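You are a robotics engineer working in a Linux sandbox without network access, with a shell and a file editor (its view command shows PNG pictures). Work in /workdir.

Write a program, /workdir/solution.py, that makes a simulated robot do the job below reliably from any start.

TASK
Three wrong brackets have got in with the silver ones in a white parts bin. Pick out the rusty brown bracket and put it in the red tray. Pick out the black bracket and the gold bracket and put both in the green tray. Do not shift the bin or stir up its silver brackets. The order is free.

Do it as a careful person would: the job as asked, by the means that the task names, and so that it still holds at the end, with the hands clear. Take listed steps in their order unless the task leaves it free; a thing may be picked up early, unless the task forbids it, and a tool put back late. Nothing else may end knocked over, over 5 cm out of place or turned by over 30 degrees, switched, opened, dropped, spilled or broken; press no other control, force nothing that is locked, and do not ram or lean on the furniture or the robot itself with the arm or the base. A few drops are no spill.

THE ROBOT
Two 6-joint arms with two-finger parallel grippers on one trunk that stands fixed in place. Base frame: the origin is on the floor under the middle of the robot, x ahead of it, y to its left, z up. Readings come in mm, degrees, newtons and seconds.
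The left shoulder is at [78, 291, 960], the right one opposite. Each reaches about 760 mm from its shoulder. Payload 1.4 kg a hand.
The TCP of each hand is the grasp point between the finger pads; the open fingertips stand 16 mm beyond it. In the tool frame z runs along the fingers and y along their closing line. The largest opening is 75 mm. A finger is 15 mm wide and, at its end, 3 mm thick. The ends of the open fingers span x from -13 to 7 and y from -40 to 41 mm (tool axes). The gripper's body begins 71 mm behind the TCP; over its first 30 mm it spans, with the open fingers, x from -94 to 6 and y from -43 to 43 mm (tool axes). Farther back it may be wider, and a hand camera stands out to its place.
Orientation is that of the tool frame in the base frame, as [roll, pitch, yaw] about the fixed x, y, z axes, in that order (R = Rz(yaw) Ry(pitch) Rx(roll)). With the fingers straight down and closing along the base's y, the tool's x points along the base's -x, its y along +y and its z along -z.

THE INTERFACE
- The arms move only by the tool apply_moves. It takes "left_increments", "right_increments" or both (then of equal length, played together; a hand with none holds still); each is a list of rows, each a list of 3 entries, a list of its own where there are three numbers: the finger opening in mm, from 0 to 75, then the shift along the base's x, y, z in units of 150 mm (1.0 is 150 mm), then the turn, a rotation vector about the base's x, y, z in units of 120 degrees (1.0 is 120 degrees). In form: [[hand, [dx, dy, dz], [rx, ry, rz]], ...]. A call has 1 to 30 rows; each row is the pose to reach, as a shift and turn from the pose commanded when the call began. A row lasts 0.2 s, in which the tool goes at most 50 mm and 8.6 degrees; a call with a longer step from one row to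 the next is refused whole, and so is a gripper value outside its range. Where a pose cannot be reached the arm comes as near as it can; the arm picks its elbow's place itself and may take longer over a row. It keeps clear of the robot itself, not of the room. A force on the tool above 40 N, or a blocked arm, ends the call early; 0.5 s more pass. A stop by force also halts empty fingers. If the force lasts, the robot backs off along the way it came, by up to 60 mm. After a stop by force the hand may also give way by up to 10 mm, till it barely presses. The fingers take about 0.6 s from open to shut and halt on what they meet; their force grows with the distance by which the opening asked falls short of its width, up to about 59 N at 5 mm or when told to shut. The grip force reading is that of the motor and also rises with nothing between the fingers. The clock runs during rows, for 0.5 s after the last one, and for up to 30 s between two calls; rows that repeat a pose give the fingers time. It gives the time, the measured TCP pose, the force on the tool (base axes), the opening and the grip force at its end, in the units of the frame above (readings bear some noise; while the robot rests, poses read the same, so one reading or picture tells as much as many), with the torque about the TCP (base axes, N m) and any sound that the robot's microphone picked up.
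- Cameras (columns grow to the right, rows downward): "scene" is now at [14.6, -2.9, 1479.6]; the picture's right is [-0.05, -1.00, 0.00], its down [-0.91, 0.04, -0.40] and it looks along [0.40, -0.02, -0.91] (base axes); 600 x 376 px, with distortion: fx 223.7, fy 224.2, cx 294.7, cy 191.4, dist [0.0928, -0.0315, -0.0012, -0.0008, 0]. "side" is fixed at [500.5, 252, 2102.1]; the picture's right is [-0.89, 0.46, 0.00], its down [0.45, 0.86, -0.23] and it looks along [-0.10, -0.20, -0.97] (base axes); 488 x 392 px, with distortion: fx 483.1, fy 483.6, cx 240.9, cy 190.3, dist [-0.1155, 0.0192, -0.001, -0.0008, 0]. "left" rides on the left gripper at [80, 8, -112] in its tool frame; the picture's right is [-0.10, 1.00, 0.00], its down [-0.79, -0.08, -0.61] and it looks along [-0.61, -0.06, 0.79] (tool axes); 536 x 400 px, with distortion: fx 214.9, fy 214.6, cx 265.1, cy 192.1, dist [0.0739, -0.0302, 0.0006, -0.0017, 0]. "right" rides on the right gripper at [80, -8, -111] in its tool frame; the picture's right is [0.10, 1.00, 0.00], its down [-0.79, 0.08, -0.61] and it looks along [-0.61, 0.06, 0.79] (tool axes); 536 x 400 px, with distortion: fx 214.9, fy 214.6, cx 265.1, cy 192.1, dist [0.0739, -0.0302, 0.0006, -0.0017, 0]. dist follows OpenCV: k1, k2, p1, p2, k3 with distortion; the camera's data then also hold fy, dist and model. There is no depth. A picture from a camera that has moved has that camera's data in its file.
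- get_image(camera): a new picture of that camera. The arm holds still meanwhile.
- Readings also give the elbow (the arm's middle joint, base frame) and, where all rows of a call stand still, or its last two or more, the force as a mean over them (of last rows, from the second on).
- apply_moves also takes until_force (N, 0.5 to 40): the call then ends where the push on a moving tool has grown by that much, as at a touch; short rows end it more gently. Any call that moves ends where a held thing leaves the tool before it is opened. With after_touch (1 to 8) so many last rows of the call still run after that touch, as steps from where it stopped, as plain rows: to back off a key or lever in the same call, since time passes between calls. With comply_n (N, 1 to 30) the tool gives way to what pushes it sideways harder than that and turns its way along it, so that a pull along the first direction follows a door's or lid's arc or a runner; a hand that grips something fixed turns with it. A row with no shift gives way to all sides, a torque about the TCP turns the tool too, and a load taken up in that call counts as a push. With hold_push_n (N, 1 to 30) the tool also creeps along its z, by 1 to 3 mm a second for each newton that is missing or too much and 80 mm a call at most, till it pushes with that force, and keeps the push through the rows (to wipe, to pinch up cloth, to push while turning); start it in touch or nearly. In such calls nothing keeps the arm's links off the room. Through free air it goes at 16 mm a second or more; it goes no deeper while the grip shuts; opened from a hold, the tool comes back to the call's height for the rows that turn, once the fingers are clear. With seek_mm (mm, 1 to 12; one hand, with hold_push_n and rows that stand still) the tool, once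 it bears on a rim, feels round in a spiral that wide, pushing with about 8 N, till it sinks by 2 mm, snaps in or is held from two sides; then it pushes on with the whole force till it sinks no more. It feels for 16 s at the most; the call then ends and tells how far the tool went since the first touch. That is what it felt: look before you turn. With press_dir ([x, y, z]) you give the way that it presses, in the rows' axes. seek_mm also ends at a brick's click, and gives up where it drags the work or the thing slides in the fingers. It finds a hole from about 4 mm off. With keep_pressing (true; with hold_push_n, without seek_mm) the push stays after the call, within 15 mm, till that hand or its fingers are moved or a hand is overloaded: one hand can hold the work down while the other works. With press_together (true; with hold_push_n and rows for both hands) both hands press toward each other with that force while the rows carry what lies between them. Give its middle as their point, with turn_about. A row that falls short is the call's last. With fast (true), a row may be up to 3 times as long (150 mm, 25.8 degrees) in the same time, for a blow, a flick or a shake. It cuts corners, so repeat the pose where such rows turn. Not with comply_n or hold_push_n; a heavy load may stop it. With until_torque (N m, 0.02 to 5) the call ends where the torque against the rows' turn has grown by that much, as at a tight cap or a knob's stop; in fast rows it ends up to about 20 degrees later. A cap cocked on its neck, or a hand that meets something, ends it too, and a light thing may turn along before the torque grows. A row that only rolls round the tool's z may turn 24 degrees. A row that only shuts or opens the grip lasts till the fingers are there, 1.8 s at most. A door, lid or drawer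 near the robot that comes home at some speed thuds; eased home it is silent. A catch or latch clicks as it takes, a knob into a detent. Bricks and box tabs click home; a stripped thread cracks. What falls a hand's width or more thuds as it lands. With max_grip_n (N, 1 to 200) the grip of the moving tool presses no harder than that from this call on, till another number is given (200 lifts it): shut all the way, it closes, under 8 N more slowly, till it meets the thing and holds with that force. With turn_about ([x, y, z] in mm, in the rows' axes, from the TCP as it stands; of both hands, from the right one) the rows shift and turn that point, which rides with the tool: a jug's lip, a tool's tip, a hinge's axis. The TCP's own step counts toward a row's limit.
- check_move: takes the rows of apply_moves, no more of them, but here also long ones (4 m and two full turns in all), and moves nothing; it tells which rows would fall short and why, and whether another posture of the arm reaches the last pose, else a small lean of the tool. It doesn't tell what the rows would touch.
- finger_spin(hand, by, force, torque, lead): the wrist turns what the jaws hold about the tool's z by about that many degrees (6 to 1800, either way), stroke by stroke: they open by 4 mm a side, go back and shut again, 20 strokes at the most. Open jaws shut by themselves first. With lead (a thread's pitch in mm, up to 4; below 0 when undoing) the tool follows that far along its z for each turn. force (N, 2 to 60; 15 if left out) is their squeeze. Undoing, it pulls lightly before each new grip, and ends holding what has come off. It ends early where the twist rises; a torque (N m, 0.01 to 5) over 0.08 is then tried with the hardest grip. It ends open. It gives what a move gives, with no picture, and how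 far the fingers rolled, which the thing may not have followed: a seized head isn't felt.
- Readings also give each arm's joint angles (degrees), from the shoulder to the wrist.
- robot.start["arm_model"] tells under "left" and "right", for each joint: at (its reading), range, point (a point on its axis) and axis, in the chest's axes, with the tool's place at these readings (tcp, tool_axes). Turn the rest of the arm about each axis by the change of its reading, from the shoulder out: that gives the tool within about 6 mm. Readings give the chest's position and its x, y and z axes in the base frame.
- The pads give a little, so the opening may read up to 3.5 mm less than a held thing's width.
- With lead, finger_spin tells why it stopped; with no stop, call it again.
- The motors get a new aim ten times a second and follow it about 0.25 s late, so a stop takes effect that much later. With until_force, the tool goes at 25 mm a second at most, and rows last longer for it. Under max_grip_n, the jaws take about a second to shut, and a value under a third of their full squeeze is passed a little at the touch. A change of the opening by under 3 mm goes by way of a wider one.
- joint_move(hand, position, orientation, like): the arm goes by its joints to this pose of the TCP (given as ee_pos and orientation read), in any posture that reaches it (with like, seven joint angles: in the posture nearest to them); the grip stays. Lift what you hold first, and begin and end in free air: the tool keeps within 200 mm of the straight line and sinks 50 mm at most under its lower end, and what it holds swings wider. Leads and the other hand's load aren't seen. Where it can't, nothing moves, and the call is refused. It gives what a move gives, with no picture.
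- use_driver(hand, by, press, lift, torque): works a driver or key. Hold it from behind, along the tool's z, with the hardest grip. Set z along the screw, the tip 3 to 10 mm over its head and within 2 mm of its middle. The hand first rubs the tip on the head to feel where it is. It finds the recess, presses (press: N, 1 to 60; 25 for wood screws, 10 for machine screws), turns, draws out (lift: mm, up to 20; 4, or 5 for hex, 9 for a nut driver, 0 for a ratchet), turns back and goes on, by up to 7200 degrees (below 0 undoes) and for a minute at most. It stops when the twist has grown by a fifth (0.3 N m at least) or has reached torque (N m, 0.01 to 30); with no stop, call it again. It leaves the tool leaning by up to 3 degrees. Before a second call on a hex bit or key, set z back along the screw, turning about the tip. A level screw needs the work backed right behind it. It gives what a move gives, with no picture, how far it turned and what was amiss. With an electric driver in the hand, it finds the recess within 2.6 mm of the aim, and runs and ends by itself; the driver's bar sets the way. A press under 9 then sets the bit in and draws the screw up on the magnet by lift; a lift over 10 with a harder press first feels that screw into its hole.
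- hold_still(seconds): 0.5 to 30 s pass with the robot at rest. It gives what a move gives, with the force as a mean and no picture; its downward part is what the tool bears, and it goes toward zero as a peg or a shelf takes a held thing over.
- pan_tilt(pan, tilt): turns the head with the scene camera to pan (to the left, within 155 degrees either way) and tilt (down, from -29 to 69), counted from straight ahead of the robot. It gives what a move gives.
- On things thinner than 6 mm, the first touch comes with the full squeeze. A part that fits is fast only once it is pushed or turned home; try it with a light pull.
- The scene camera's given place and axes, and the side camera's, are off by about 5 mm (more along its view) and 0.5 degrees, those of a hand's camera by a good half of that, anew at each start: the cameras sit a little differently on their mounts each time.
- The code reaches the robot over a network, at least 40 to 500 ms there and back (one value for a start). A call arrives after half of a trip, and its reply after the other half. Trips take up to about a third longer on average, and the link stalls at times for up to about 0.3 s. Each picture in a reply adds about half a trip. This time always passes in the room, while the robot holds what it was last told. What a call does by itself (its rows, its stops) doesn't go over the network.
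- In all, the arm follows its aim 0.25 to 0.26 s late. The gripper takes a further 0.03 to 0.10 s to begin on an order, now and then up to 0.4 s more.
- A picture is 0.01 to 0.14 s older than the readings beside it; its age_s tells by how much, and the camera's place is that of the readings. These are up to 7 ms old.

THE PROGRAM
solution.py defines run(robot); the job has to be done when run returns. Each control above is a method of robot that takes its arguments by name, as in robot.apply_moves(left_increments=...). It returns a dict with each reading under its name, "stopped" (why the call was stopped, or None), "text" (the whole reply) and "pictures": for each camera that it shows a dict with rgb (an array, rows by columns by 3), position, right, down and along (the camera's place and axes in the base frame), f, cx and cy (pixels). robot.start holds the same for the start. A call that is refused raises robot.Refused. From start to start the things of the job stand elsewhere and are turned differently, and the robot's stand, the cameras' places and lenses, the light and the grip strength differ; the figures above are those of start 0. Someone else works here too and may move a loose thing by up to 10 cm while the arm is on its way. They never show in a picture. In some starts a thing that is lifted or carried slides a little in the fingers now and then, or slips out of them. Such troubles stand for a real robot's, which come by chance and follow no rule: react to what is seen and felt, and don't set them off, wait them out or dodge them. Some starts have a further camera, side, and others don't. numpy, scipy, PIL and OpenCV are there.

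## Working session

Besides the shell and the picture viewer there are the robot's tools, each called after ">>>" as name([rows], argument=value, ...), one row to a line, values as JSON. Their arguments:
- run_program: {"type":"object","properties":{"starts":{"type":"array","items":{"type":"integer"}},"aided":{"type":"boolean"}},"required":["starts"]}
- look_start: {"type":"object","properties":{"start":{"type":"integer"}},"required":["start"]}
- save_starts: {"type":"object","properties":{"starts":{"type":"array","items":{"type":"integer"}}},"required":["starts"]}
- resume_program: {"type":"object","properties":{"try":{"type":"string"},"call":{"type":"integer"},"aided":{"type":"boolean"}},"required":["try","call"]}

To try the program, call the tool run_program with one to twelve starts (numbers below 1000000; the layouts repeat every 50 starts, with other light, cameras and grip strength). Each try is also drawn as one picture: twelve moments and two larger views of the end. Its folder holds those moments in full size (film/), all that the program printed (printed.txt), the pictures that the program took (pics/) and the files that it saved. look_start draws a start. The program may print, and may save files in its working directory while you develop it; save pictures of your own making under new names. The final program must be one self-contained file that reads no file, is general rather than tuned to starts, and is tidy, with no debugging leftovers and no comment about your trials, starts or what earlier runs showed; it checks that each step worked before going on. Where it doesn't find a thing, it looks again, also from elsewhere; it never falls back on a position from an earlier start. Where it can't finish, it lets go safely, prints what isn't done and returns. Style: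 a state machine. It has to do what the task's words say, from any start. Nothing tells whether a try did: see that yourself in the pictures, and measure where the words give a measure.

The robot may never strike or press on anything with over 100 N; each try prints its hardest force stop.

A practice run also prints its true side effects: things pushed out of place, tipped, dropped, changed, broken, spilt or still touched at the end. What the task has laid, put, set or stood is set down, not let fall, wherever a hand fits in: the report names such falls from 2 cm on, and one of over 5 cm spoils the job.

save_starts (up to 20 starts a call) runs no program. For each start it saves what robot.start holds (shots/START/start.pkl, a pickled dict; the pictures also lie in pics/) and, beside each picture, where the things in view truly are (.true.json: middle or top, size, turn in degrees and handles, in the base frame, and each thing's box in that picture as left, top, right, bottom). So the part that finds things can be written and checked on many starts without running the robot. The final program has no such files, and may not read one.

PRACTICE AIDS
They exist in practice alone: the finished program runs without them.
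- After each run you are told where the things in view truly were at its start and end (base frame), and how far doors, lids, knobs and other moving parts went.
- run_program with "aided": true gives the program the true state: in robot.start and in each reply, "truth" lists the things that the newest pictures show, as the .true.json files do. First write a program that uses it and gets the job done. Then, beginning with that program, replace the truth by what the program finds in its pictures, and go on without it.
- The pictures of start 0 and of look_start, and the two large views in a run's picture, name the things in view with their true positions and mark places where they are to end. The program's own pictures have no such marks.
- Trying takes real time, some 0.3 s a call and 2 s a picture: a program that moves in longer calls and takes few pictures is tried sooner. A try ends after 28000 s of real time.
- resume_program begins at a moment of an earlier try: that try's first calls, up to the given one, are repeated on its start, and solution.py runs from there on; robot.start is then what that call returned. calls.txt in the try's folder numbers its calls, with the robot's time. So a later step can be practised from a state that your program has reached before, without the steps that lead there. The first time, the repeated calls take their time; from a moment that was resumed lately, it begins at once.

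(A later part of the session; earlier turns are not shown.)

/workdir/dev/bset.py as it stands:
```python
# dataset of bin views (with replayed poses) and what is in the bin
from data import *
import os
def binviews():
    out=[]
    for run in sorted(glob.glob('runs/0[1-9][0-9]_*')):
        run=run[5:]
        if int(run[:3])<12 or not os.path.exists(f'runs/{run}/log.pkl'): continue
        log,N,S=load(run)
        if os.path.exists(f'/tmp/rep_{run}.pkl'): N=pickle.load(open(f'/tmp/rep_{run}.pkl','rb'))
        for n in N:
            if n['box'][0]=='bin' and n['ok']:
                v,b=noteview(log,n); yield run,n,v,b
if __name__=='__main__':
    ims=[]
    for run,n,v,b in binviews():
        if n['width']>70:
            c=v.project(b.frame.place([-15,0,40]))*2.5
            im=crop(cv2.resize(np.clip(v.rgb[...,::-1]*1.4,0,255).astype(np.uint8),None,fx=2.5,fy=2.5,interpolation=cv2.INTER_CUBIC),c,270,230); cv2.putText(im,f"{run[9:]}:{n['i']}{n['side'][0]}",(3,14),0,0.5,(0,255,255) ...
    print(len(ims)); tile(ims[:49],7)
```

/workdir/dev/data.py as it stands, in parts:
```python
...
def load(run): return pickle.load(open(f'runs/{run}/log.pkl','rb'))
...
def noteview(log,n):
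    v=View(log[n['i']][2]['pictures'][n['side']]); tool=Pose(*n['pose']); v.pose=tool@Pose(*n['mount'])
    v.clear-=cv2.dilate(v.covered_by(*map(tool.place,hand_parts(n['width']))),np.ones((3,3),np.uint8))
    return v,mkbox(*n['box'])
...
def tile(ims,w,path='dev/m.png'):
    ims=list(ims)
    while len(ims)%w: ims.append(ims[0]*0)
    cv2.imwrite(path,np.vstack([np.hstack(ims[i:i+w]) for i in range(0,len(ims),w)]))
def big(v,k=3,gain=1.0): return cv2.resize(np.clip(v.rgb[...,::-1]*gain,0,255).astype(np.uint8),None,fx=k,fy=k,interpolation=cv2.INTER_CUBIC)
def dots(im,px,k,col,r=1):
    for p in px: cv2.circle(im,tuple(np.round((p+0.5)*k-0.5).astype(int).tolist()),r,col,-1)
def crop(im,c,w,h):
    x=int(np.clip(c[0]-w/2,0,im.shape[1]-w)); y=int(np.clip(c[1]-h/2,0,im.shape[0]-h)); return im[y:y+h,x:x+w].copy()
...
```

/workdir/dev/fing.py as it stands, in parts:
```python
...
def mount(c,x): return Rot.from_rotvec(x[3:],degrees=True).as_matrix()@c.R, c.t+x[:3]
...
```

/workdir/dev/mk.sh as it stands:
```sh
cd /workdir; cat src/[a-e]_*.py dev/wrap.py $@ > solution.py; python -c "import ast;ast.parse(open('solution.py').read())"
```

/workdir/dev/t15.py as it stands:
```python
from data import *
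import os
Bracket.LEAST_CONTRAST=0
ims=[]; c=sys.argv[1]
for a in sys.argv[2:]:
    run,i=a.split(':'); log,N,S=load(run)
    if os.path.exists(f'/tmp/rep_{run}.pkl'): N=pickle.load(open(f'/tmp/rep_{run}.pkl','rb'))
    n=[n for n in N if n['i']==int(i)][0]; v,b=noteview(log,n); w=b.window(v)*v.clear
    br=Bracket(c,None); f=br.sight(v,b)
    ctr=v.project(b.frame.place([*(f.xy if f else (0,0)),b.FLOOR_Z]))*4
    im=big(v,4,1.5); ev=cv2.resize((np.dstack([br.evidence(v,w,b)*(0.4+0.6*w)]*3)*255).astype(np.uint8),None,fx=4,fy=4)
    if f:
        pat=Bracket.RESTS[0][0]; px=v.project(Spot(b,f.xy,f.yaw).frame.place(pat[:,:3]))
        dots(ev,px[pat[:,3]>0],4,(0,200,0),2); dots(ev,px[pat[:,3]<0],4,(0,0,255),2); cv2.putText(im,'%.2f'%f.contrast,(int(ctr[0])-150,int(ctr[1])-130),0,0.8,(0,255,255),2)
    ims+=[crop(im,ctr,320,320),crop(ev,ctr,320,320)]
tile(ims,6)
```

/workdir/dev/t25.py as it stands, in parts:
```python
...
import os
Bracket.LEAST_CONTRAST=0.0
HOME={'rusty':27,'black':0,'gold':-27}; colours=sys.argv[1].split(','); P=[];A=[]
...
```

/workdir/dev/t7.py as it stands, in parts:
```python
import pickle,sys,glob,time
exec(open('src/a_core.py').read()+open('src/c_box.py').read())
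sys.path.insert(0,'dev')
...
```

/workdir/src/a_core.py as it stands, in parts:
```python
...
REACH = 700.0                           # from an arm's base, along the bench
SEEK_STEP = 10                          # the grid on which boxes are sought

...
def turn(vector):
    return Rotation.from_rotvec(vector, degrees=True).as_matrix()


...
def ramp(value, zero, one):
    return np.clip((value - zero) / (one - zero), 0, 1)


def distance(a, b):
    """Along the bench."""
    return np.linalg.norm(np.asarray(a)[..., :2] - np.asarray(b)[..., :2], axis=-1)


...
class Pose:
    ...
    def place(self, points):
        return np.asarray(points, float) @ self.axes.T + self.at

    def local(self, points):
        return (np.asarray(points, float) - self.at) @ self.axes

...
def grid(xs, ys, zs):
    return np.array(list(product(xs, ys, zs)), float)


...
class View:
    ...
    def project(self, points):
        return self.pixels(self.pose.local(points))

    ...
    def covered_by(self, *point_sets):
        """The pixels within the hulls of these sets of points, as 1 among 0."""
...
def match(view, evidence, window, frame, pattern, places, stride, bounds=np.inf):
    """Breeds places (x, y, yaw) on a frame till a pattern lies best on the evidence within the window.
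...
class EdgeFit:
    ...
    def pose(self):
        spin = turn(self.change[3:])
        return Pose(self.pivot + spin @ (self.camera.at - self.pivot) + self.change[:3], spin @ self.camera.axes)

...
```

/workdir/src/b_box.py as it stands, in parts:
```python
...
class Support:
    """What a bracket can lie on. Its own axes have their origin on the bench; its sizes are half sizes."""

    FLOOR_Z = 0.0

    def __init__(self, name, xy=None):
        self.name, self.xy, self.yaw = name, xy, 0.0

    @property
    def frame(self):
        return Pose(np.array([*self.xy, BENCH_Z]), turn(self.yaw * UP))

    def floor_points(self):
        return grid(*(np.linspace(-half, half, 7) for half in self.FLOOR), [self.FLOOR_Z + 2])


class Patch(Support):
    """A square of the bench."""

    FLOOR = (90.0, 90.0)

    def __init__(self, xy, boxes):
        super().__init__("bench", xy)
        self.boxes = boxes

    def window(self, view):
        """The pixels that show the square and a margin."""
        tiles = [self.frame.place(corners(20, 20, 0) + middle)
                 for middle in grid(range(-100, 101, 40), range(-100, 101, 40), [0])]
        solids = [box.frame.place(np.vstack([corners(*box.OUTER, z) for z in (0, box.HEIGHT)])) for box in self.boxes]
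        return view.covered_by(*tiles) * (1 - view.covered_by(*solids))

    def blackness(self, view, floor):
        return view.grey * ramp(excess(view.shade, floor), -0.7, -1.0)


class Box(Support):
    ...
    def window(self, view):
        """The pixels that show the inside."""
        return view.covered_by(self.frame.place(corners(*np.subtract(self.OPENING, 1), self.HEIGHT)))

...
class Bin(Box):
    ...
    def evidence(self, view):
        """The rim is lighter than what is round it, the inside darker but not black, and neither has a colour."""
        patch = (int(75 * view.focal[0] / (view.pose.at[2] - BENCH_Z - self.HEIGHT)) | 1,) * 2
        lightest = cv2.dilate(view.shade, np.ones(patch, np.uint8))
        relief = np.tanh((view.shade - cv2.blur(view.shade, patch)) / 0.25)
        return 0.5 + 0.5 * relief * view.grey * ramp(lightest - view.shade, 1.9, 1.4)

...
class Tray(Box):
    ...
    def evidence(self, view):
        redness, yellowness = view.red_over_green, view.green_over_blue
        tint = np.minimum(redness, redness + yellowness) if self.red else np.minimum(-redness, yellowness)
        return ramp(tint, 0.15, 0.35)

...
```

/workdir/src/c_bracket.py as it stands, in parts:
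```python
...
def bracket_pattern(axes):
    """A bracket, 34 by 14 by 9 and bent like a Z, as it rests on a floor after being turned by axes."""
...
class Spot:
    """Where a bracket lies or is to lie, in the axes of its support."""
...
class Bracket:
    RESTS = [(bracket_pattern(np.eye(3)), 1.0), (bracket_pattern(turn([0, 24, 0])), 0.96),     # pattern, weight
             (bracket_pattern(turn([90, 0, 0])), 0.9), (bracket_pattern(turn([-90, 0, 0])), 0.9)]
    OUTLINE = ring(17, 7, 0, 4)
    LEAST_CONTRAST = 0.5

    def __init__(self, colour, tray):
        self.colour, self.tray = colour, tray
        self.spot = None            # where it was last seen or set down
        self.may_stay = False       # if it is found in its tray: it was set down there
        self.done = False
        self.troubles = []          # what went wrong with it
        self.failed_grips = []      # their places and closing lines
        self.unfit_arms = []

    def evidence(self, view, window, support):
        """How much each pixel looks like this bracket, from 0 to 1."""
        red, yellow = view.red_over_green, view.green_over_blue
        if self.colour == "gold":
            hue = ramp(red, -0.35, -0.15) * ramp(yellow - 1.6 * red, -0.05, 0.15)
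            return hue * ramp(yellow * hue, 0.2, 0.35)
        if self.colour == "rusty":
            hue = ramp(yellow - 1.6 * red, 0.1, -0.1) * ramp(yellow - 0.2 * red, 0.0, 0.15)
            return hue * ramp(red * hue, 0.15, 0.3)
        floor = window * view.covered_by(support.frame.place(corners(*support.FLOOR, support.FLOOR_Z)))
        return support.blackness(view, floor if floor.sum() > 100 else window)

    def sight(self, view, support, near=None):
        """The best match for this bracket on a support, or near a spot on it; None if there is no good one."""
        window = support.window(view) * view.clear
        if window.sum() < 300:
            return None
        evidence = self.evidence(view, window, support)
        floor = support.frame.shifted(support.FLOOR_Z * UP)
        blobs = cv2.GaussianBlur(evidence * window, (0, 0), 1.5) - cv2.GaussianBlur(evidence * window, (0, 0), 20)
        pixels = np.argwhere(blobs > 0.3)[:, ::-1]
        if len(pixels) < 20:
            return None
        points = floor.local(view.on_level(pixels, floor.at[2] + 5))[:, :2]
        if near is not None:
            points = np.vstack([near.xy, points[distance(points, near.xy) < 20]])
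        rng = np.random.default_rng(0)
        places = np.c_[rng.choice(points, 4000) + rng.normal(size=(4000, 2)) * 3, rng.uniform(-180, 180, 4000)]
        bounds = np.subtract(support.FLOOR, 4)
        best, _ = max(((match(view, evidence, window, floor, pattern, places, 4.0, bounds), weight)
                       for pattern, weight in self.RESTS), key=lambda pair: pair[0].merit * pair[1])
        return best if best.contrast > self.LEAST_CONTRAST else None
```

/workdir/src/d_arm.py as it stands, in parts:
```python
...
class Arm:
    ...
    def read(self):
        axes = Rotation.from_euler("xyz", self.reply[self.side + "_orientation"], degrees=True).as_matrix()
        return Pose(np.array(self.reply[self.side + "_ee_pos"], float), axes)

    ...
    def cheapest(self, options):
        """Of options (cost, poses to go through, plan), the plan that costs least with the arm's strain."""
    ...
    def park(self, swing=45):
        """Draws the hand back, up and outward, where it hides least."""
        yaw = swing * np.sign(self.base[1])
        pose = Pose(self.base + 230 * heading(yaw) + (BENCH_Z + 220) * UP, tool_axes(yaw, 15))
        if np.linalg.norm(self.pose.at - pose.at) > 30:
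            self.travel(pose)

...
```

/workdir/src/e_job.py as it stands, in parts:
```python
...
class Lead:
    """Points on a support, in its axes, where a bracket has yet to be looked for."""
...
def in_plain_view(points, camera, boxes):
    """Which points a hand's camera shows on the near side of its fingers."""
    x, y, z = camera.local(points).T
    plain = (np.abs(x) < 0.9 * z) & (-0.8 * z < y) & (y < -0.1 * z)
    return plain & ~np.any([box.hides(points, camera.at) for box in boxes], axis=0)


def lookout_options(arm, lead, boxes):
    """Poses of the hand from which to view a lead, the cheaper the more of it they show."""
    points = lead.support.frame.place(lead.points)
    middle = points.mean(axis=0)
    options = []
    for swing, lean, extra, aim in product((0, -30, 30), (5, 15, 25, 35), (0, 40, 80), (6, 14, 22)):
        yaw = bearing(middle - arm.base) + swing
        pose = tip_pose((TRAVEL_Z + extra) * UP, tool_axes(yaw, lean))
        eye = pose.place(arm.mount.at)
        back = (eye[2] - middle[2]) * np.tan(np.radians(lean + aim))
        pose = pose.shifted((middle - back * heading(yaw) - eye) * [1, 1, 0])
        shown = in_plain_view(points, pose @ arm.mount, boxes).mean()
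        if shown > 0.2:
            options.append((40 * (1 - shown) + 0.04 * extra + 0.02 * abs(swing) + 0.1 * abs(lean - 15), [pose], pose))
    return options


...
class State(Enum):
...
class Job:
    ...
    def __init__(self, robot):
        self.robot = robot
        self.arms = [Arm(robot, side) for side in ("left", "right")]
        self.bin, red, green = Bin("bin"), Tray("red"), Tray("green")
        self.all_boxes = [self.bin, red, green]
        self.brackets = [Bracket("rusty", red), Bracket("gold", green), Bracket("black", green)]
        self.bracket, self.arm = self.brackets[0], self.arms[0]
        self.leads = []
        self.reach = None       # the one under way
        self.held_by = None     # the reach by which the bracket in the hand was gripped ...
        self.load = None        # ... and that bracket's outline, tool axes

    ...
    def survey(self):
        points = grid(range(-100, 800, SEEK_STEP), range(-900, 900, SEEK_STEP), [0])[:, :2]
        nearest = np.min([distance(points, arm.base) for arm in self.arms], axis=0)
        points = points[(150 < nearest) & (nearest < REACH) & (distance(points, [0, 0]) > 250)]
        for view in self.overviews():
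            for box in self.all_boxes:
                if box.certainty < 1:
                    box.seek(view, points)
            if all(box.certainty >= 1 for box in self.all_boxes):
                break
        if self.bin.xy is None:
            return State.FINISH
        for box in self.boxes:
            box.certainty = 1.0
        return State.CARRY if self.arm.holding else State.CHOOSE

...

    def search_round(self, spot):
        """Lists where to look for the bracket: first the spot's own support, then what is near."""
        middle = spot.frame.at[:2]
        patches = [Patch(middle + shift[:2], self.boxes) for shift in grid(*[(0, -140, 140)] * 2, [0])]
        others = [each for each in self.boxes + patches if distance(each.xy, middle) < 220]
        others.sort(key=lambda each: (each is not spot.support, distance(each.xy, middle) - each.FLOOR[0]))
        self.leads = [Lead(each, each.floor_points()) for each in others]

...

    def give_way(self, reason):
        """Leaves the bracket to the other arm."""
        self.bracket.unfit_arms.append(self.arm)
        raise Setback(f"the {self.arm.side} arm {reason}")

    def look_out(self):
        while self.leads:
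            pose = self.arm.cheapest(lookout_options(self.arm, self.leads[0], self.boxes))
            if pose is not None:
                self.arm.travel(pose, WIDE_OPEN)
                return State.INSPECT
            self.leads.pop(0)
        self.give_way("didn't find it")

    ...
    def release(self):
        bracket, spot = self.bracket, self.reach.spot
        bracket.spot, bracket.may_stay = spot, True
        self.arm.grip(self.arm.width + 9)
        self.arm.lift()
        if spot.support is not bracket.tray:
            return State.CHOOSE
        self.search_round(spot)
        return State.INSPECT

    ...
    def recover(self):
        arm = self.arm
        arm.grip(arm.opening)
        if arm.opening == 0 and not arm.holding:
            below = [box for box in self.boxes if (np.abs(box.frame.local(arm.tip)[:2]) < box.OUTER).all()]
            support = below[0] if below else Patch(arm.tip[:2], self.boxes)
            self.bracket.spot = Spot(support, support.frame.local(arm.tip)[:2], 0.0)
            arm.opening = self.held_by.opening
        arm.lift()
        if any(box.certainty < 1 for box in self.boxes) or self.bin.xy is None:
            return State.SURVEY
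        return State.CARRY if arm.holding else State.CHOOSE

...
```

```bash
cd /workdir; export PYTHONPATH=$PYTHONPATH:dev; cat > dev/t26.py <<'E'
from data import *
import data,os
Bracket.LEAST_CONTRAST=0
m0=data.match; L=[]
def m(*a):
    o=m0(*a); L.append(o); m.a=a; return o
data.match=m
c=sys.argv[1]; ims=[]
for a in sys.argv[2:]:
    run,i=a.split(':'); log,N,S=load(run); N=pickle.load(open(f'/tmp/rep_{run}.pkl','rb'))
    n=[n for n in N if n['i']==int(i)][0]; v,b=noteview(log,n); L.clear(); br=Bracket(c,None); br.sight(v,b)
    print(a,[('%.2f'%o.merit,o.xy,round(o.yaw)) for o in L])
    A=list(m.a); A[4]=Bracket.RESTS[0][0]; A[5]=np.array([[-24,0,180.0]]*60); A[6]=1.0; o=m0(*A); print('    from truth %.2f'%o.merit,o.xy,round(o.yaw))
    w=b.window(v)*v.clear; ctr=v.project(b.frame.place([-24,0,44]))*5
    im=big(v,5,1.5); ev=cv2.resize((np.dstack([br.evidence(v,w,b)*(0.4+0.6*w)]*3)*255).astype(np.uint8),None,fx=5,fy=5)
    pat=Bracket.RESTS[0][0]; px=v.project(Spot(b,np.array([-24,0.]),180).frame.place(pat[:,:3]))
    for k in (im,ev): dots(k,px[pat[:,3]>0],5,(0,200,0),2); dots(k,px[pat[:,3]<0],5,(0,0,255),2)
    ims+=[crop(im,ctr,400,340),crop(ev,ctr,400,340)]
tile(ims,4)
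E
python dev/t26.py black 012_start0:9 012_start0:130 013_start89:19 013_start89:79
```

```text
012_start0:9 [('0.33', array([-23.7,  -0.6]), -1), ('0.37', array([-23.2,  -0.3]), 18), ('0.14', array([-23.,  -4.]), 24), ('0.14', array([-25.3,  -2.1]), -15)]
    from truth 0.12 [-23.6  -1.4] 196
012_start0:130 [('0.38', array([-26. ,   1.3]), 1), ('0.41', array([-22.5,   0.6]), -14), ('0.06', array([-29.7,   6.7]), 11), ('0.11', array([-21.4,   1.3]), -10)]
    from truth 0.24 [-22.9  -2.3] 179
013_start89:19 [('0.32', array([-23.3,  -0.2]), -1), ('0.34', array([-22.6,   0.1]), 15), ('0.06', array([-21.6,  -2.3]), -140), ('0.07', array([-20.1,  -0.3]), 20)]
    from truth 0.20 [-22.8  -0.3] 193
013_start89:79 [('0.28', array([-24.4,   0.3]), -1), ('0.33', array([-23.8,   0.4]), 11), ('0.06', array([-17.8,   0.2]), -4), ('0.03', array([-24.7,   1.4]), -21)]
    from truth 0.14 [-23.2  -0. ] 194
```

View /workdir/dev/m.png

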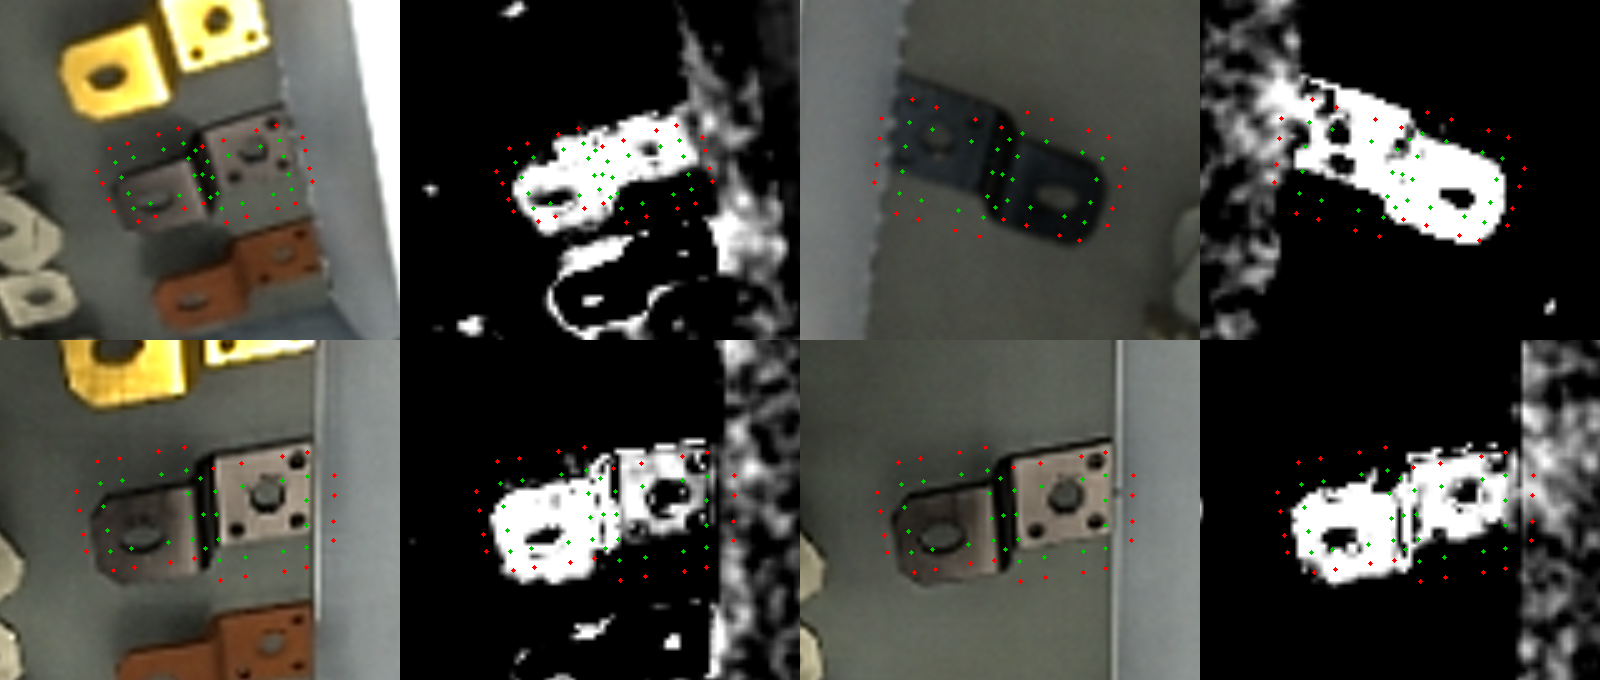

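```bash
cd /workdir; export PYTHONPATH=$PYTHONPATH:dev; python - <<'E'
s=open('src/c_bracket.py').read()
s=s.replace('''    RESTS = [(bracket_pattern(np.eye(3)), 1.0), (bracket_pattern(turn([0, 24, 0])), 0.96),     # pattern, weight
             (bracket_pattern(turn([90, 0, 0])), 0.9), (bracket_pattern(turn([-90, 0, 0])), 0.9)]
''','''    RESTS = [bracket_pattern(turn(tilt)) for tilt in ([0, 0, 0], [0, 24, 0], [90, 0, 0], [-90, 0, 0])]
''')
s=s.replace('''        best, _ = max(((match(view, evidence, window, floor, pattern, places, 4.0, bounds), weight)
                       for pattern, weight in self.RESTS), key=lambda pair: pair[0].merit * pair[1])
''','''        flat, *tilted = (match(view, evidence, window, floor, pattern, places, 4.0, bounds) for pattern in self.RESTS)
        best = max(flat, *tilted, key=lambda found: found.merit + 0.08 * (found is flat))
''')
open('src/c_bracket.py','w').write(s)
E
sed -i 's/RESTS\[0\]\[0\]/RESTS[0]/' dev/t*.py
(python dev/t25.py black,gold,rusty 012_start0 012_start10 012_start28 013_start51 > /tmp/a.txt 2>&1 & python dev/t25.py black,gold,rusty 013_start52 013_start55 013_start65 013_start74 013_start89 > /tmp/b.txt 2>&1; wait); cat /tmp/a.txt /tmp/b.txt
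```

```text
there  012_start0 35 gold bin 0.58 [-0.1 -2.3] 1 True tip 68
there  012_start0 49 gold bin 0.62 [-0.1  1.8] -0 True tip 73
there  012_start0 63 gold bin 0.62 [0.3 0.1] -8 True tip 72
there  012_start0 77 gold bin 0.61 [0.2 1.5] -2 True tip 73
there  012_start0 91 gold bin 0.62 [-0.   0.3] -10 True tip 73
there  012_start0 121 black bin 0.81 [4.9 0.7] -3 True tip 30
absent 012_start0 130 gold bin 0.40 [ 23.6 -20.9]
there  012_start0 135 black bin 0.81 [4.8 0.9] -5 True tip 34
there  012_start10 75 black bin 0.81 [ 4.4 -0. ] -1 True tip 69
absent 012_start28 77 gold bin 0.38 [ 25.4 -24. ]
THERE ('black', 'bin') 40 contrast min 0.68 p10 0.78 mean 0.85 err across, along, yaw mean [0.6 0.8 1.5] max [1.9 4.9 5.1]
THERE ('black', 'green tray') 3 contrast min 0.92 p10 0.92 mean 0.94 err across, along, yaw mean [0. 0. 0.] max [0. 0. 0.]
THERE ('gold', 'bin') 40 contrast min 0.58 p10 0.62 mean 0.84 err across, along, yaw mean [0.6 0.1 1.3] max [ 2.3  0.6 10.1]
THERE ('gold', 'green tray') 7 contrast min 0.90 p10 0.91 mean 0.94 err across, along, yaw mean [0. 0. 0.] max [0. 0. 0.]
THERE ('rusty', 'bin') 18 contrast min 0.74 p10 0.81 mean 0.89 err across, along, yaw mean [0.3 0.1 1.3] max [0.8 0.8 3.7]
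THERE ('rusty', 'red tray') 4 contrast min 0.95 p10 0.95 mean 0.96 err across, along, yaw mean [0. 0. 0.] max [0. 0. 0.]
ABSENT ('black', 'green tray') 4 max 0.12
ABSENT ('black', 'red tray') 4 max 0.00
ABSENT ('gold', 'bin') 7 max 0.40
ABSENT ('gold', 'red tray') 4 max 0.00
ABSENT ('rusty', 'bin') 16 max 0.00
ABSENT ('rusty', 'green tray') 7 max 0.00
there  013_start52 13 gold bin 0.00 [99 99] 0 None tip 70
there  013_start52 40 gold bin 0.63 [ 0.2 -1.6] -3 True tip 99
absent 013_start52 72 gold bin 0.43 [ 27.1 -23.7]
there  013_start52 75 black bin 0.80 [ 5.3 -0. ] -1 True tip 72
there  013_start55 20 rusty bin 0.00 [99 99] 0 None tip 12
absent 013_start55 77 gold bin 0.41 [ 28.9 -25.3]
there  013_start65 82 black bin 0.80 [ 4.7 -0.4] 1 True tip 31
there  013_start74 16 rusty bin 0.91 [6.  0.2] 1 True tip 14
there  013_start89 12 black bin 0.87 [1.4 1.1] 9 False tip 68
there  013_start89 12 gold bin 0.00 [99 99] 0 None tip 68
there  013_start89 26 black bin 0.51 [0.9 0.3] -2 True tip 65
absent 013_start89 76 black green tray 0.36 [ 42.7 -28.4]
there  013_start89 79 black bin 0.63 [-0.4  0.3] -1 True tip 72
THERE ('black', 'bin') 40 contrast min 0.51 p10 0.78 mean 0.84 err across, along, yaw mean [0.4 0.6 1.4] max [1.1 5.3 8.8]
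THERE ('black', 'green tray') 4 contrast min 0.83 p10 0.83 mean 0.88 err across, along, yaw mean [0. 0. 0.] max [0. 0. 0.]
THERE ('gold', 'bin') 37 contrast min 0.00 p10 0.68 mean 0.79 err across, along, yaw mean [5.9 0.1 1.4] max [99.   0.8  4.6]
THERE ('gold', 'green tray') 10 contrast min 0.78 p10 0.79 mean 0.88 err across, along, yaw mean [0. 0. 0.] max [0. 0. 0.]
THERE ('rusty', 'bin') 28 contrast min 0.00 p10 0.85 mean 0.90 err across, along, yaw mean [3.7 0.3 0.8] max [99.   6.   2.6]
THERE ('rusty', 'red tray') 5 contrast min 0.93 p10 0.94 mean 0.96 err across, along, yaw mean [0. 0. 0.] max [0. 0. 0.]
ABSENT ('black', 'green tray') 6 max 0.36
ABSENT ('black', 'red tray') 5 max 0.34
ABSENT ('gold', 'bin') 8 max 0.43
ABSENT ('gold', 'red tray') 5 max 0.00
ABSENT ('rusty', 'bin') 16 max 0.00
ABSENT ('rusty', 'green tray') 10 max 0.00
```

```bash
cd /workdir; export PYTHONPATH=$PYTHONPATH:dev; python - <<'E'
s=open('src/c_bracket.py').read()
s=s.replace('''            return hue * ramp(yellow * hue, 0.2, 0.35)
''','''            chroma = view.rgb[..., 1] - view.rgb[..., 2]
            return hue * ramp(yellow * hue, 0.2, 0.35) * ramp(chroma, GA, GB)
''')
s+="GA,GB=15,35\n"
open('src/c_bracket.py','w').write(s)
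E
R="012_start0 012_start10 012_start28 013_start51 013_start52 013_start55 013_start65 013_start74 013_start89"
sed -i 's/^Bracket.LEAST_CONTRAST=0.0/Bracket.LEAST_CONTRAST=0.0\nimport data; exec(os.environ.get("X",""))/' dev/t25.py
(X="data.GA,data.GB=15,35" python dev/t25.py gold $R > /tmp/a.txt 2>&1 & X="data.GA,data.GB=25,50" python dev/t25.py gold $R > /tmp/b.txt 2>&1; wait); cat /tmp/a.txt /tmp/b.txt
```

```text
there  012_start10 49 gold bin 0.50 [14.2 -0.7] -1 False tip 16
there  012_start10 51 gold bin 0.47 [14.3 -0.8] -2 False tip 13
there  013_start52 13 gold bin 0.00 [99 99] 0 None tip 70
there  013_start89 12 gold bin 0.00 [99 99] 0 None tip 68
THERE ('gold', 'bin') 77 contrast min 0.00 p10 0.80 mean 0.87 err across, along, yaw mean [3.  0.1 1. ] max [99.   0.9  5.5]
THERE ('gold', 'green tray') 17 contrast min 0.78 p10 0.81 mean 0.90 err across, along, yaw mean [0. 0. 0.] max [0. 0. 0.]
ABSENT ('gold', 'bin') 15 max 0.00
ABSENT ('gold', 'red tray') 9 max 0.00
there  012_start0 35 gold bin 0.51 [ 0.1 -0.1] 1 True tip 68
there  012_start0 40 gold bin 0.73 [ 5.7 -0.2] -3 True tip 29
there  012_start0 42 gold bin 0.53 [ 6.5 -0.4] -5 True tip 14
there  012_start0 49 gold bin 0.61 [-0.2 -0. ] 3 True tip 73
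there  012_start0 54 gold bin 0.74 [ 5.6 -0.3] -7 True tip 31
there  012_start0 56 gold bin 0.67 [ 7.1 -0.5] -5 True tip 13
there  012_start0 63 gold bin 0.64 [-0.5 -0. ] 1 True tip 72
there  012_start0 68 gold bin 0.73 [ 6.5 -0.4] -9 True tip 32
there  012_start0 82 gold bin 0.72 [ 5.7 -0.3] -7 True tip 30
there  012_start0 84 gold bin 0.67 [ 7.  -0.4] -7 True tip 14
there  012_start0 91 gold bin 0.59 [-0. -0.] 1 True tip 73
there  012_start10 47 gold bin 0.55 [ 8.  -0.4] -1 False tip 32
there  012_start10 49 gold bin 0.00 [99 99] 0 None tip 16
there  012_start10 51 gold bin 0.00 [99 99] 0 None tip 13
there  012_start28 40 gold bin 0.75 [ 6.2 -0.6] -5 True tip 32
there  012_start28 42 gold bin 0.69 [ 7.1 -0.7] -2 True tip 12
there  013_start51 10 gold bin 0.59 [-0.5 -0.5] -2 False tip 74
there  013_start51 45 gold bin 0.72 [ 6.  -0.4] -4 True tip 30
there  013_start51 47 gold bin 0.63 [ 6.9 -0.8] -3 True tip 13
there  013_start52 13 gold bin 0.00 [99 99] 0 None tip 70
there  013_start55 10 gold bin 0.60 [4.2 1.1] 7 True tip 70
there  013_start55 43 gold bin 0.64 [-0.5 -0.4] -1 True tip 70
there  013_start55 50 gold bin 0.57 [13.2 -0.8] -2 False tip 16
there  013_start55 52 gold bin 0.44 [14.  -0.9] -5 False tip 13
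there  013_start65 49 gold bin 0.70 [ 5.8 -0.7] -3 True tip 26
there  013_start65 51 gold bin 0.74 [ 5.5 -0.4] -3 True tip 32
there  013_start65 53 gold bin 0.64 [ 4.7 -0.5] -3 True tip 14
there  013_start74 40 gold bin 0.60 [-0.7 -0.2] 1 True tip 69
there  013_start74 45 gold bin 0.74 [ 5.5 -0.4] -5 True tip 31
there  013_start74 47 gold bin 0.72 [ 6.9 -0.7] -5 True tip 14
there  013_start89 12 gold bin 0.00 [99 99] 0 None tip 68
there  013_start89 56 gold bin 0.76 [ 6.7 -0.2] -2 True tip 31
there  013_start89 58 gold bin 0.73 [ 7.  -0.5] 1 True tip 11
THERE ('gold', 'bin') 77 contrast min 0.00 p10 0.56 mean 0.71 err across, along, yaw mean [5.5 1.6 2. ] max [99.   7.1  9.4]
THERE ('gold', 'green tray') 17 contrast min 0.71 p10 0.75 mean 0.85 err across, along, yaw mean [0. 0. 0.] max [0. 0. 0.]
ABSENT ('gold', 'bin') 15 max 0.00
ABSENT ('gold', 'red tray') 9 max 0.00
```

```bash
cd /workdir; export PYTHONPATH=$PYTHONPATH:dev; R="012_start0 012_start10 012_start28 013_start51 013_start52 013_start55 013_start65 013_start74 013_start89"
(X="data.GA,data.GB=6,20" python dev/t25.py gold $R > /tmp/a.txt 2>&1 & X="data.GA,data.GB=10,24" python dev/t25.py gold $R > /tmp/b.txt 2>&1; wait); cat /tmp/a.txt /tmp/b.txt; sed -i 's/^GA,GB=15,35/GA,GB=10,24/' src/c_bracket.py;  python dev/t15.py gold 012_start10:49 012_start10:51 012_start0:35 013_start52:13 013_start89:12 013_start55:52
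```

```text
there  012_start0 35 gold bin 0.65 [-0.4  0.2] -3 True tip 68
there  013_start52 13 gold bin 0.00 [99 99] 0 None tip 70
there  013_start89 12 gold bin 0.00 [99 99] 0 None tip 68
THERE ('gold', 'bin') 77 contrast min 0.00 p10 0.69 mean 0.85 err across, along, yaw mean [3.  0.1 1.1] max [99.   0.7  5.1]
THERE ('gold', 'green tray') 17 contrast min 0.78 p10 0.81 mean 0.91 err across, along, yaw mean [0. 0. 0.] max [0. 0. 0.]
ABSENT ('gold', 'bin') 15 max 0.00
ABSENT ('gold', 'red tray') 9 max 0.00
there  013_start52 13 gold bin 0.00 [99 99] 0 None tip 70
there  013_start89 12 gold bin 0.00 [99 99] 0 None tip 68
THERE ('gold', 'bin') 77 contrast min 0.00 p10 0.74 mean 0.87 err across, along, yaw mean [3.  0.1 1. ] max [99.   0.8  5.3]
THERE ('gold', 'green tray') 17 contrast min 0.78 p10 0.81 mean 0.91 err across, along, yaw mean [0. 0. 0.] max [0. 0. 0.]
ABSENT ('gold', 'bin') 15 max 0.00
ABSENT ('gold', 'red tray') 9 max 0.00
```

View /workdir/dev/m.png

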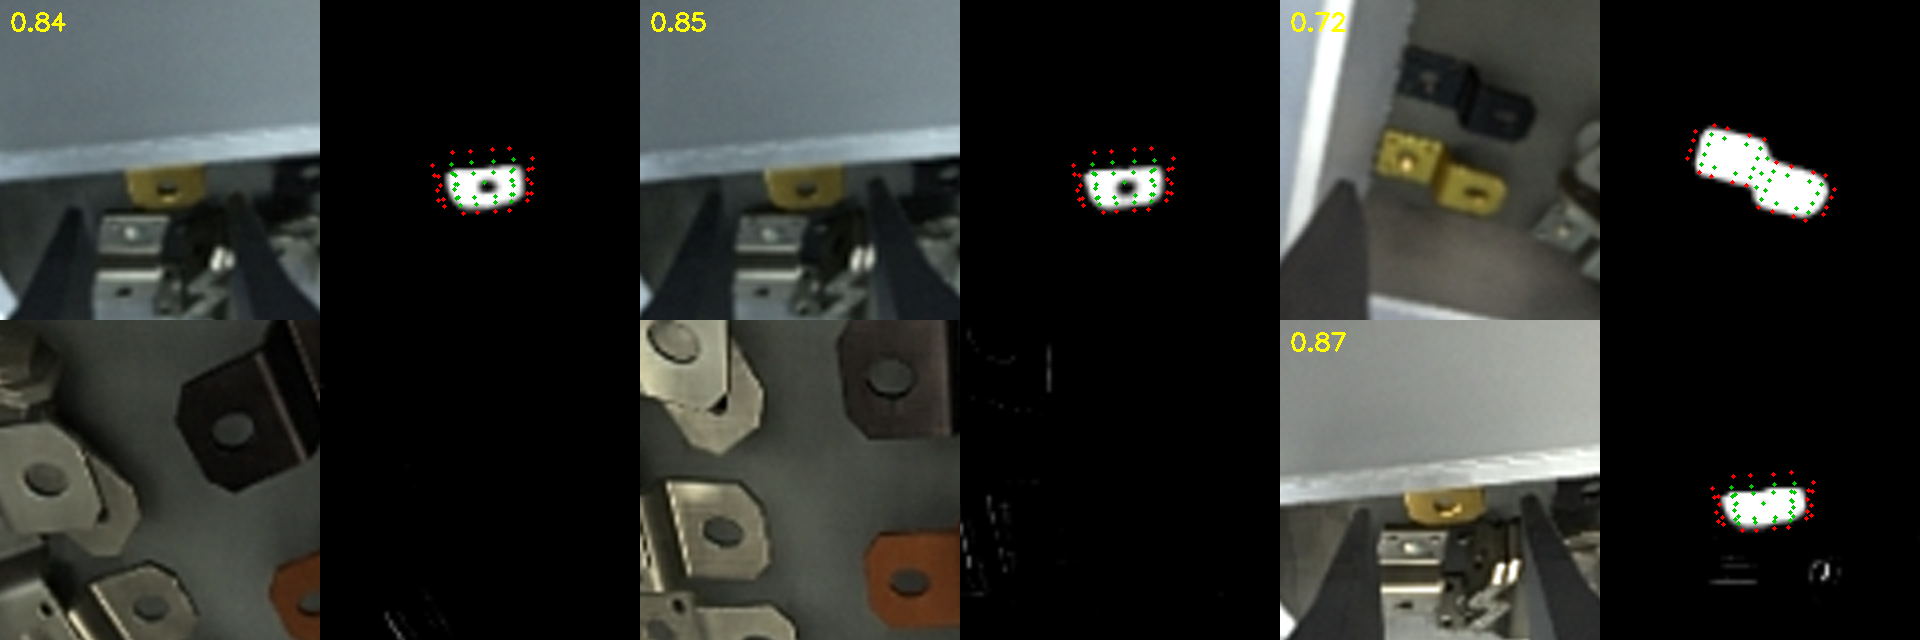

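```bash
cd /workdir; python - <<'E'
s=open('src/c_bracket.py').read()
s=s.replace("GA,GB=10,24\n","").replace("ramp(chroma, GA, GB)","ramp(chroma, 10, 24)")
open('src/c_bracket.py','w').write(s)
E
cat runs/013_start89/printed.txt; grep -v "check:" runs/013_start89/trace.txt | awk '$1>=145' | grep -v "locate\|sight" | cut -c1-250 | tail -n 75; python - <<'E'
import pickle,numpy as np
for s in (0,28,39):
    st=pickle.load(open(f'shots/{s}/start.pkl','rb')); print(s,st['left_ee_pos'],st['right_ee_pos'],st['left_joint angles'],st['right_joint angles'],st['head pan, tilt'])
m=st['arm_model']['left']; print(m)
E
```

```text
SETBACK 16 approach rusty it was not where it had been seen
SETBACK 20 inspect rusty the bin was not where it had been seen
SETBACK 153 look_out black the right arm stopped short (out of reach)
SETBACK 207 inspect black the bin was not where it had been seen
SETBACK 273 approach black the right arm can't grip it
SETBACK 281 look_out black the left arm stopped short (out of reach)
SETBACK 354 look_out black the left arm didn't find it
The left hand is not drawn back: the left arm stopped short (out of reach)
Not done: the black bracket is not known to be in the green tray. the left arm didn't find it
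calls 356 cpu 85 done [True, True, False]
227 INSPECT black right w 75.1
228 LOOK_OUT black right w 75.1
229    look 108 cost [np.float64(4.8)] [361.4, -107.2, 928.0] lean 25.0
230 INSPECT black right w 75.1
231 LOOK_OUT black right w 75.1
232    look 96 cost [np.float64(0.6)] [455.7, -15.0, 888.0] lean 15.0
233 INSPECT black right w 75.1
234 LOOK_OUT black right w 75.1
235    look 108 cost [np.float64(2.6)] [144.5, -143.8, 888.0] lean 35.0
237 INSPECT black right w 75.1
238 LOOK_OUT black right w 75.1
239    look 108 cost [np.float64(3.4)] [461.3, -219.7, 888.0] lean 35.0
240 INSPECT black right w 75.1
241 LOOK_OUT black right w 75.1
242    look 108 cost [np.float64(12.0)] [239.1, -252.2, 928.0] lean 15.0
243 INSPECT black right w 75.1
244 LOOK_OUT black right w 75.1
245    look 108 cost [np.float64(0.0)] [218.8, -186.0, 888.0] lean 15.0
246 INSPECT black right w 75.1
247 APPROACH black right w 75.1
272    plan NONE 102
272 SETBACK the right arm can't grip it
272 RECOVER black right w 75.1
273 CHOOSE black right w 75.1
274 LOOK_OUT black left w 75.1
275    look 108 cost [np.float64(3.6)] [147.3, -95.2, 888.0] lean 35.0
277 INSPECT black left w 75.1
278    calib left False [79.5, 7.7, -111.7]
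278 LOOK_OUT black left w 75.1
279    look 108 cost [np.float64(3.6)] [153.3, -233.5, 888.0] lean 35.0
280    STOP None ['left hand out of reach, approached as far as the arm can: row 13 (row 13: the arm would meet the other arm; short by 8.0 mm and 0.0 degrees)', "left joints allow a turn about the tool's z of: [0.0, -120.0]"]
280 SETBACK the left arm stopped short (out of reach)
280 RECOVER black left w 75.1
281 CHOOSE black left w 75.1
281 LOOK_OUT black left w 75.1
282    look 108 cost [np.float64(3.6)] [147.3, -95.2, 888.0] lean 35.0
284 INSPECT black left w 75.1
285    calib left True [85.0, 7.1, -112.5]
285 LOOK_OUT black left w 75.1
287    look 108 cost [np.float64(5.2)] [144.1, -181.5, 928.0] lean 35.0
288 INSPECT black left w 75.1
289 LOOK_OUT black left w 75.1
290    look 108 cost [np.float64(2.0)] [140.6, 33.1, 888.0] lean 35.0
291 INSPECT black left w 75.1
292 LOOK_OUT black left w 75.1
293    look 108 cost [np.float64(2.0)] [41.1, -98.5, 888.0] lean 35.0
294 INSPECT black left w 75.1
295 LOOK_OUT black left w 75.1
296    look 108 cost [np.float64(10.8)] [282.7, -151.2, 888.0] lean 25.0
297 INSPECT black left w 75.1
298 LOOK_OUT black left w 75.1
299    look 80 cost [np.float64(34.2)] [262.7, -142.5, 968.0] lean 25.0
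300 INSPECT black left w 75.1
301 LOOK_OUT black left w 75.1
301    plan NONE 56
305    look 108 cost [np.float64(3.6)] [41.8, -176.9, 928.0] lean 35.0
306 INSPECT black left w 75.1
307 LOOK_OUT black left w 75.1
309    look 108 cost [np.float64(2.6)] [102.4, 26.7, 888.0] lean 35.0
310 INSPECT black left w 75.1
311 LOOK_OUT black left w 75.1
313    look 108 cost [np.float64(25.6)] [263.7, -225.1, 968.0] lean 35.0
314 INSPECT black left w 75.1
315 LOOK_OUT black left w 75.1
316    look 88 cost [np.float64(32.5)] [151.8, -217.6, 968.0] lean 35.0
317 INSPECT black left w 75.1
318 LOOK_OUT black left w 75.1
320    plan NONE 76
345    plan NONE 108
353    plan NONE 108
353 SETBACK the left arm didn't find it
353 RECOVER black left w 75.1
354 CHOOSE black left w 75.1
354 FINISH black left w 75.1
355    STOP None ['left hand out of reach, approached as far as the arm can: row 1 (row 1: the arm would meet the other arm; short by 11.0 mm and 1.0 degrees)', "left joints allow a turn about the tool's z of: [0.0, -70.0]"]
0 [293.7, 160.9, 1023.9] [259.8, -79.5, 999.6] [26.8, 8.7, 0.0, 85.1, 85.7, 90.3, 26.6] [41.9, 12.4, 0.0, 86.3, 81.1, 89.5, 41.6] [-2.8, 66.1]
28 [252.7, 300.5, 998.8] [305.0, -300.4, 999.2] [-0.3, -7.7, 0.0, 107.5, 80.1, 89.6, -0.9] [-0.3, 3.8, 0.0, 96.3, 80.0, 89.6, -0.2] [45.5, 68.8]
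39 [305.7, 302.4, 998.7] [243.4, -308.0, 998.6] [-0.2, 3.8, 0.0, 96.4, 79.7, 90.5, -0.3] [-2.2, -9.6, 0.0, 109.1, 80.4, 89.7, -2.8] [-45.0, 61.5]
{'at': [-0.17, 3.85, 0.0, 96.39, 79.7, 90.47, -0.3], 'range': [[-148.0, 173.0], [-88.0, 118.0], [0.0, 0.0], [2.0, 175.0], [-88.0, 88.0], [2.0, 178.0], [-118.0, 118.0]], 'point': [[60.0, 300.0, -40.9], [80.0, 300.0, 0.0], [80.0, 300.0, 0.0], [97.7, 300.1, 263.4], [349.5, 300.8, 278.9], [389.1, 301.0, 205.0], [349.6, 301.2, 169.6]], 'axis': [[0.0, 0.0, -1.0], [-0.003, 1.0, 0.0], [0.0, 0.0, 0.0], [-0.003, 1.0, 0.0], [-0.003, 1.0, 0.0], [1.0, 0.003, 0.0012], [-0.0012, -0.0082, 1.0]], 'slides': [False, False, False, False, False, False, False], 'tcp': [305.8, 302.3, 38.6], 'tool_axes': [[-1.0, 0.0022, -0.0012], [0.0022, 1.0, 0.0082], [0.0012, 0.0082, -1.0]]}
```

```bash
cd /workdir; export PYTHONPATH=$PYTHONPATH:dev; python - <<'E'
s=open('src/e_job.py').read()
s=s.replace('''def lookout_options(arm, lead, boxes):
    """Poses of the hand from which to view a lead, the cheaper the more of it they show."""''','''def lookout_options(arm, lead, boxes, eyes):
    """Poses of the hand from which to view a lead, the cheaper the more they show and the farther from earlier eyes."""''')
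s=s.replace('''        shown = in_plain_view(points, pose @ arm.mount, boxes).mean()
        if shown > 0.2:
            options.append((40 * (1 - shown) + 0.04 * extra + 0.02 * abs(swing) + 0.1 * abs(lean - 15), [pose], pose))
''','''        camera = pose @ arm.mount
        shown = in_plain_view(points, camera, boxes).mean()
        stale = sum(ramp(np.linalg.norm(camera.at - earlier), 60, 15) for earlier in eyes)
        cost = 40 * (1 - shown) + 12 * stale + 0.04 * extra + 0.02 * abs(swing) + 0.1 * abs(lean - 15)
        if shown > 0.2:
            options.append((cost, [pose], pose))
''')
s=s.replace('''        self.brackets = [Bracket("rusty", red), Bracket("gold", green), Bracket("black", green)]
''','''        self.brackets = [Bracket(colour, Spot(self.bin, np.zeros(2), 0.0), tray)
                         for colour, tray in (("rusty", red), ("gold", green), ("black", green))]
''')
s=s.replace('''        self.leads = []
        self.reach''','''        self.leads = []
        self.eyes = []          # where the camera has been in this search
        self.reach''')
i=s.index("    def search_round("); j=s.index("    def give_way(")
s=s[:i]+'''    def begin_search(self):
        """Lists where to look for the bracket: where it was left, twice, and then what is near."""
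        left_on, middle = self.bracket.left_at.support, self.bracket.left_at.frame.at[:2]
        patches = [Patch(middle + shift[:2], self.boxes) for shift in grid(*[(0, -140, 140)] * 2, [0])]
        near = [each for each in self.boxes + patches if distance(each.xy, middle) < 220 and each is not left_on]
        near.sort(key=lambda each: distance(each.xy, middle) - each.FLOOR[0])
        leads = [Lead(each, each.floor_points()) for each in [left_on, left_on] + near]
        self.leads, self.eyes = [lead for lead in leads if len(lead.points) > 5], []

    def choose(self):
        for bracket in filter(self.worth_trying, self.brackets):
            ends = np.array([bracket.spot.frame.at[:2], bracket.tray.xy])
            arms = [arm for arm in self.arms if arm not in bracket.unfit_arms and distance(ends[0], arm.base) < REACH]
            if arms:
                self.bracket, self.arm = bracket, min(arms, key=lambda arm: distance(ends, arm.base).max())
                for arm in self.arms:
                    if arm is not self.arm:
                        arm.park()
                self.begin_search()
                return State.LOOK_OUT
        return State.FINISH

'''+s[j:]
s=s.replace('''            pose = self.arm.cheapest(lookout_options(self.arm, self.leads[0], self.boxes))
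            if pose is not None:
''','''            pose = self.arm.cheapest(lookout_options(self.arm, self.leads[0], self.boxes, self.eyes))
            if pose is not None:
                self.eyes.append(pose.place(self.arm.mount.at))
''')
s=s.replace("        bracket.spot, bracket.may_stay = spot, True\n","        bracket.spot = bracket.left_at = spot\n        bracket.may_stay = True\n")
s=s.replace("        self.search_round(spot)\n","        self.begin_search()\n")
s=s.replace("            self.bracket.spot = Spot(support, support.frame.local(arm.tip)[:2], 0.0)\n","            self.bracket.spot = self.bracket.left_at = Spot(support, support.frame.local(arm.tip)[:2], 0.0)\n")
s=s.replace("(distance(points, [0, 0]) > 250)]","(distance(points, [0, 0]) > TRUNK)]")
open('src/e_job.py','w').write(s)
s=open('src/c_bracket.py').read()
s=s.replace('''    LEAST_CONTRAST = 0.5

    def __init__(self, colour, tray):
        self.colour, self.tray = colour, tray
        self.spot = None            # where it was last seen or set down
''','''
    def __init__(self, colour, spot, tray):
        self.colour, self.tray = colour, tray
        self.left_at = spot         # where it lay at first, was set down or slipped
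        self.spot = spot            # the same, or where it was seen since
''').replace("self.LEAST_CONTRAST","support.LEAST_CONTRAST")
open('src/c_bracket.py','w').write(s)
s=open('src/b_box.py').read()
s=s.replace("    FLOOR_Z = 0.0\n","    FLOOR_Z = 0.0\n    LEAST_CONTRAST = 0.48       # of a bracket that is taken as seen on it\n")
s=s.replace("    FLOOR = (90.0, 90.0)\n","    FLOOR = (90.0, 90.0)\n    LEAST_CONTRAST = 0.62\n")
s=s.replace('''        return grid(*(np.linspace(-half, half, 7) for half in self.FLOOR), [self.FLOOR_Z + 2])
''','''        points = grid(*(np.linspace(-half, half, 7) for half in self.FLOOR), [self.FLOOR_Z + 2])
        return points[distance(self.frame.place(points), [0, 0]) > TRUNK]
''')
open('src/b_box.py','w').write(s)
s=open('src/a_core.py').read()
s=s.replace("SEEK_STEP = 10 ","TRUNK = 280.0                           # the hands don't work nearer to the robot's middle\nSEEK_STEP = 10 ")
open('src/a_core.py','w').write(s)
E
sed -i 's/Bracket(c,None)/Bracket(c,None,None)/; s/^Bracket.LEAST_CONTRAST=0\(.0\)\?/Support.LEAST_CONTRAST=Patch.LEAST_CONTRAST=0/' dev/t15.py dev/t25.py dev/t26.py
cat > dev/t27.py <<'E'
from bset import *
Support.LEAST_CONTRAST=0; out=[]
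for run,n,v,b in binviews():
    if n['width']>70:
        v.clear*=1-v.covered_by(b.frame.place(grid([-45,-3],[-10,10],[40,50])))
        f=Bracket('black',None,None).sight(v,b); out.append(f.contrast if f else 0)
        if out[-1]>0.35: print(run,n['i'],n['tag'],'%.2f'%f.contrast,f.xy)
print(np.sort(out).round(2).tolist())
E
python dev/t27.py; sh dev/mk.sh
```

```text
012_start0 9 rusty 0.60 [-17.2  17.7]
012_start10 10 rusty 0.51 [-20.4  12.9]
012_start10 13 rusty 0.48 [-16.2  19.1]
012_start28 35 gold 0.40 [ 8.2 -8.3]
012_start28 63 black 0.45 [ 20.9 -21.9]
013_start51 10 rusty 0.41 [-20.1  12.8]
013_start51 13 rusty 0.47 [-16.5  18.6]
013_start51 70 black 0.39 [  8.6 -13.6]
013_start52 10 rusty 0.38 [ 6.1 -7.5]
013_start55 10 rusty 0.45 [-20.7  13. ]
013_start55 13 rusty 0.50 [-17.4  18.3]
[0.0, 0.0, 0.0, 0.0, 0.0, 0.0, 0.0, 0.0, 0.0, 0.0, 0.0, 0.0, 0.0, 0.04, 0.05, 0.07, 0.08, 0.09, 0.09, 0.09, 0.1, 0.11, 0.14, 0.14, 0.14, 0.14, 0.15, 0.16, 0.16, 0.19, 0.19, 0.2, 0.21, 0.22, 0.23, 0.24, 0.25, 0.3, 0.38, 0.39, 0.4, 0.41, 0.45, 0.45, 0.47, 0.48, 0.5, 0.51, 0.6]
```

```bash
cd /workdir; python - <<'E'
s=open('src/b_box.py').read()
s=s.replace("LEAST_CONTRAST = 0.48  ","LEAST_CONTRAST = 0.55  ")
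open('src/b_box.py','w').write(s)
s=open('src/c_bracket.py').read()
s=s.replace("best.contrast > support.LEAST_CONTRAST else","best.contrast > support.LEAST_CONTRAST - 0.1 * (near is not None) else")
open('src/c_bracket.py','w').write(s)
E
sh dev/mk.sh; cp -r src src_v2
```

```text
(no output)
```

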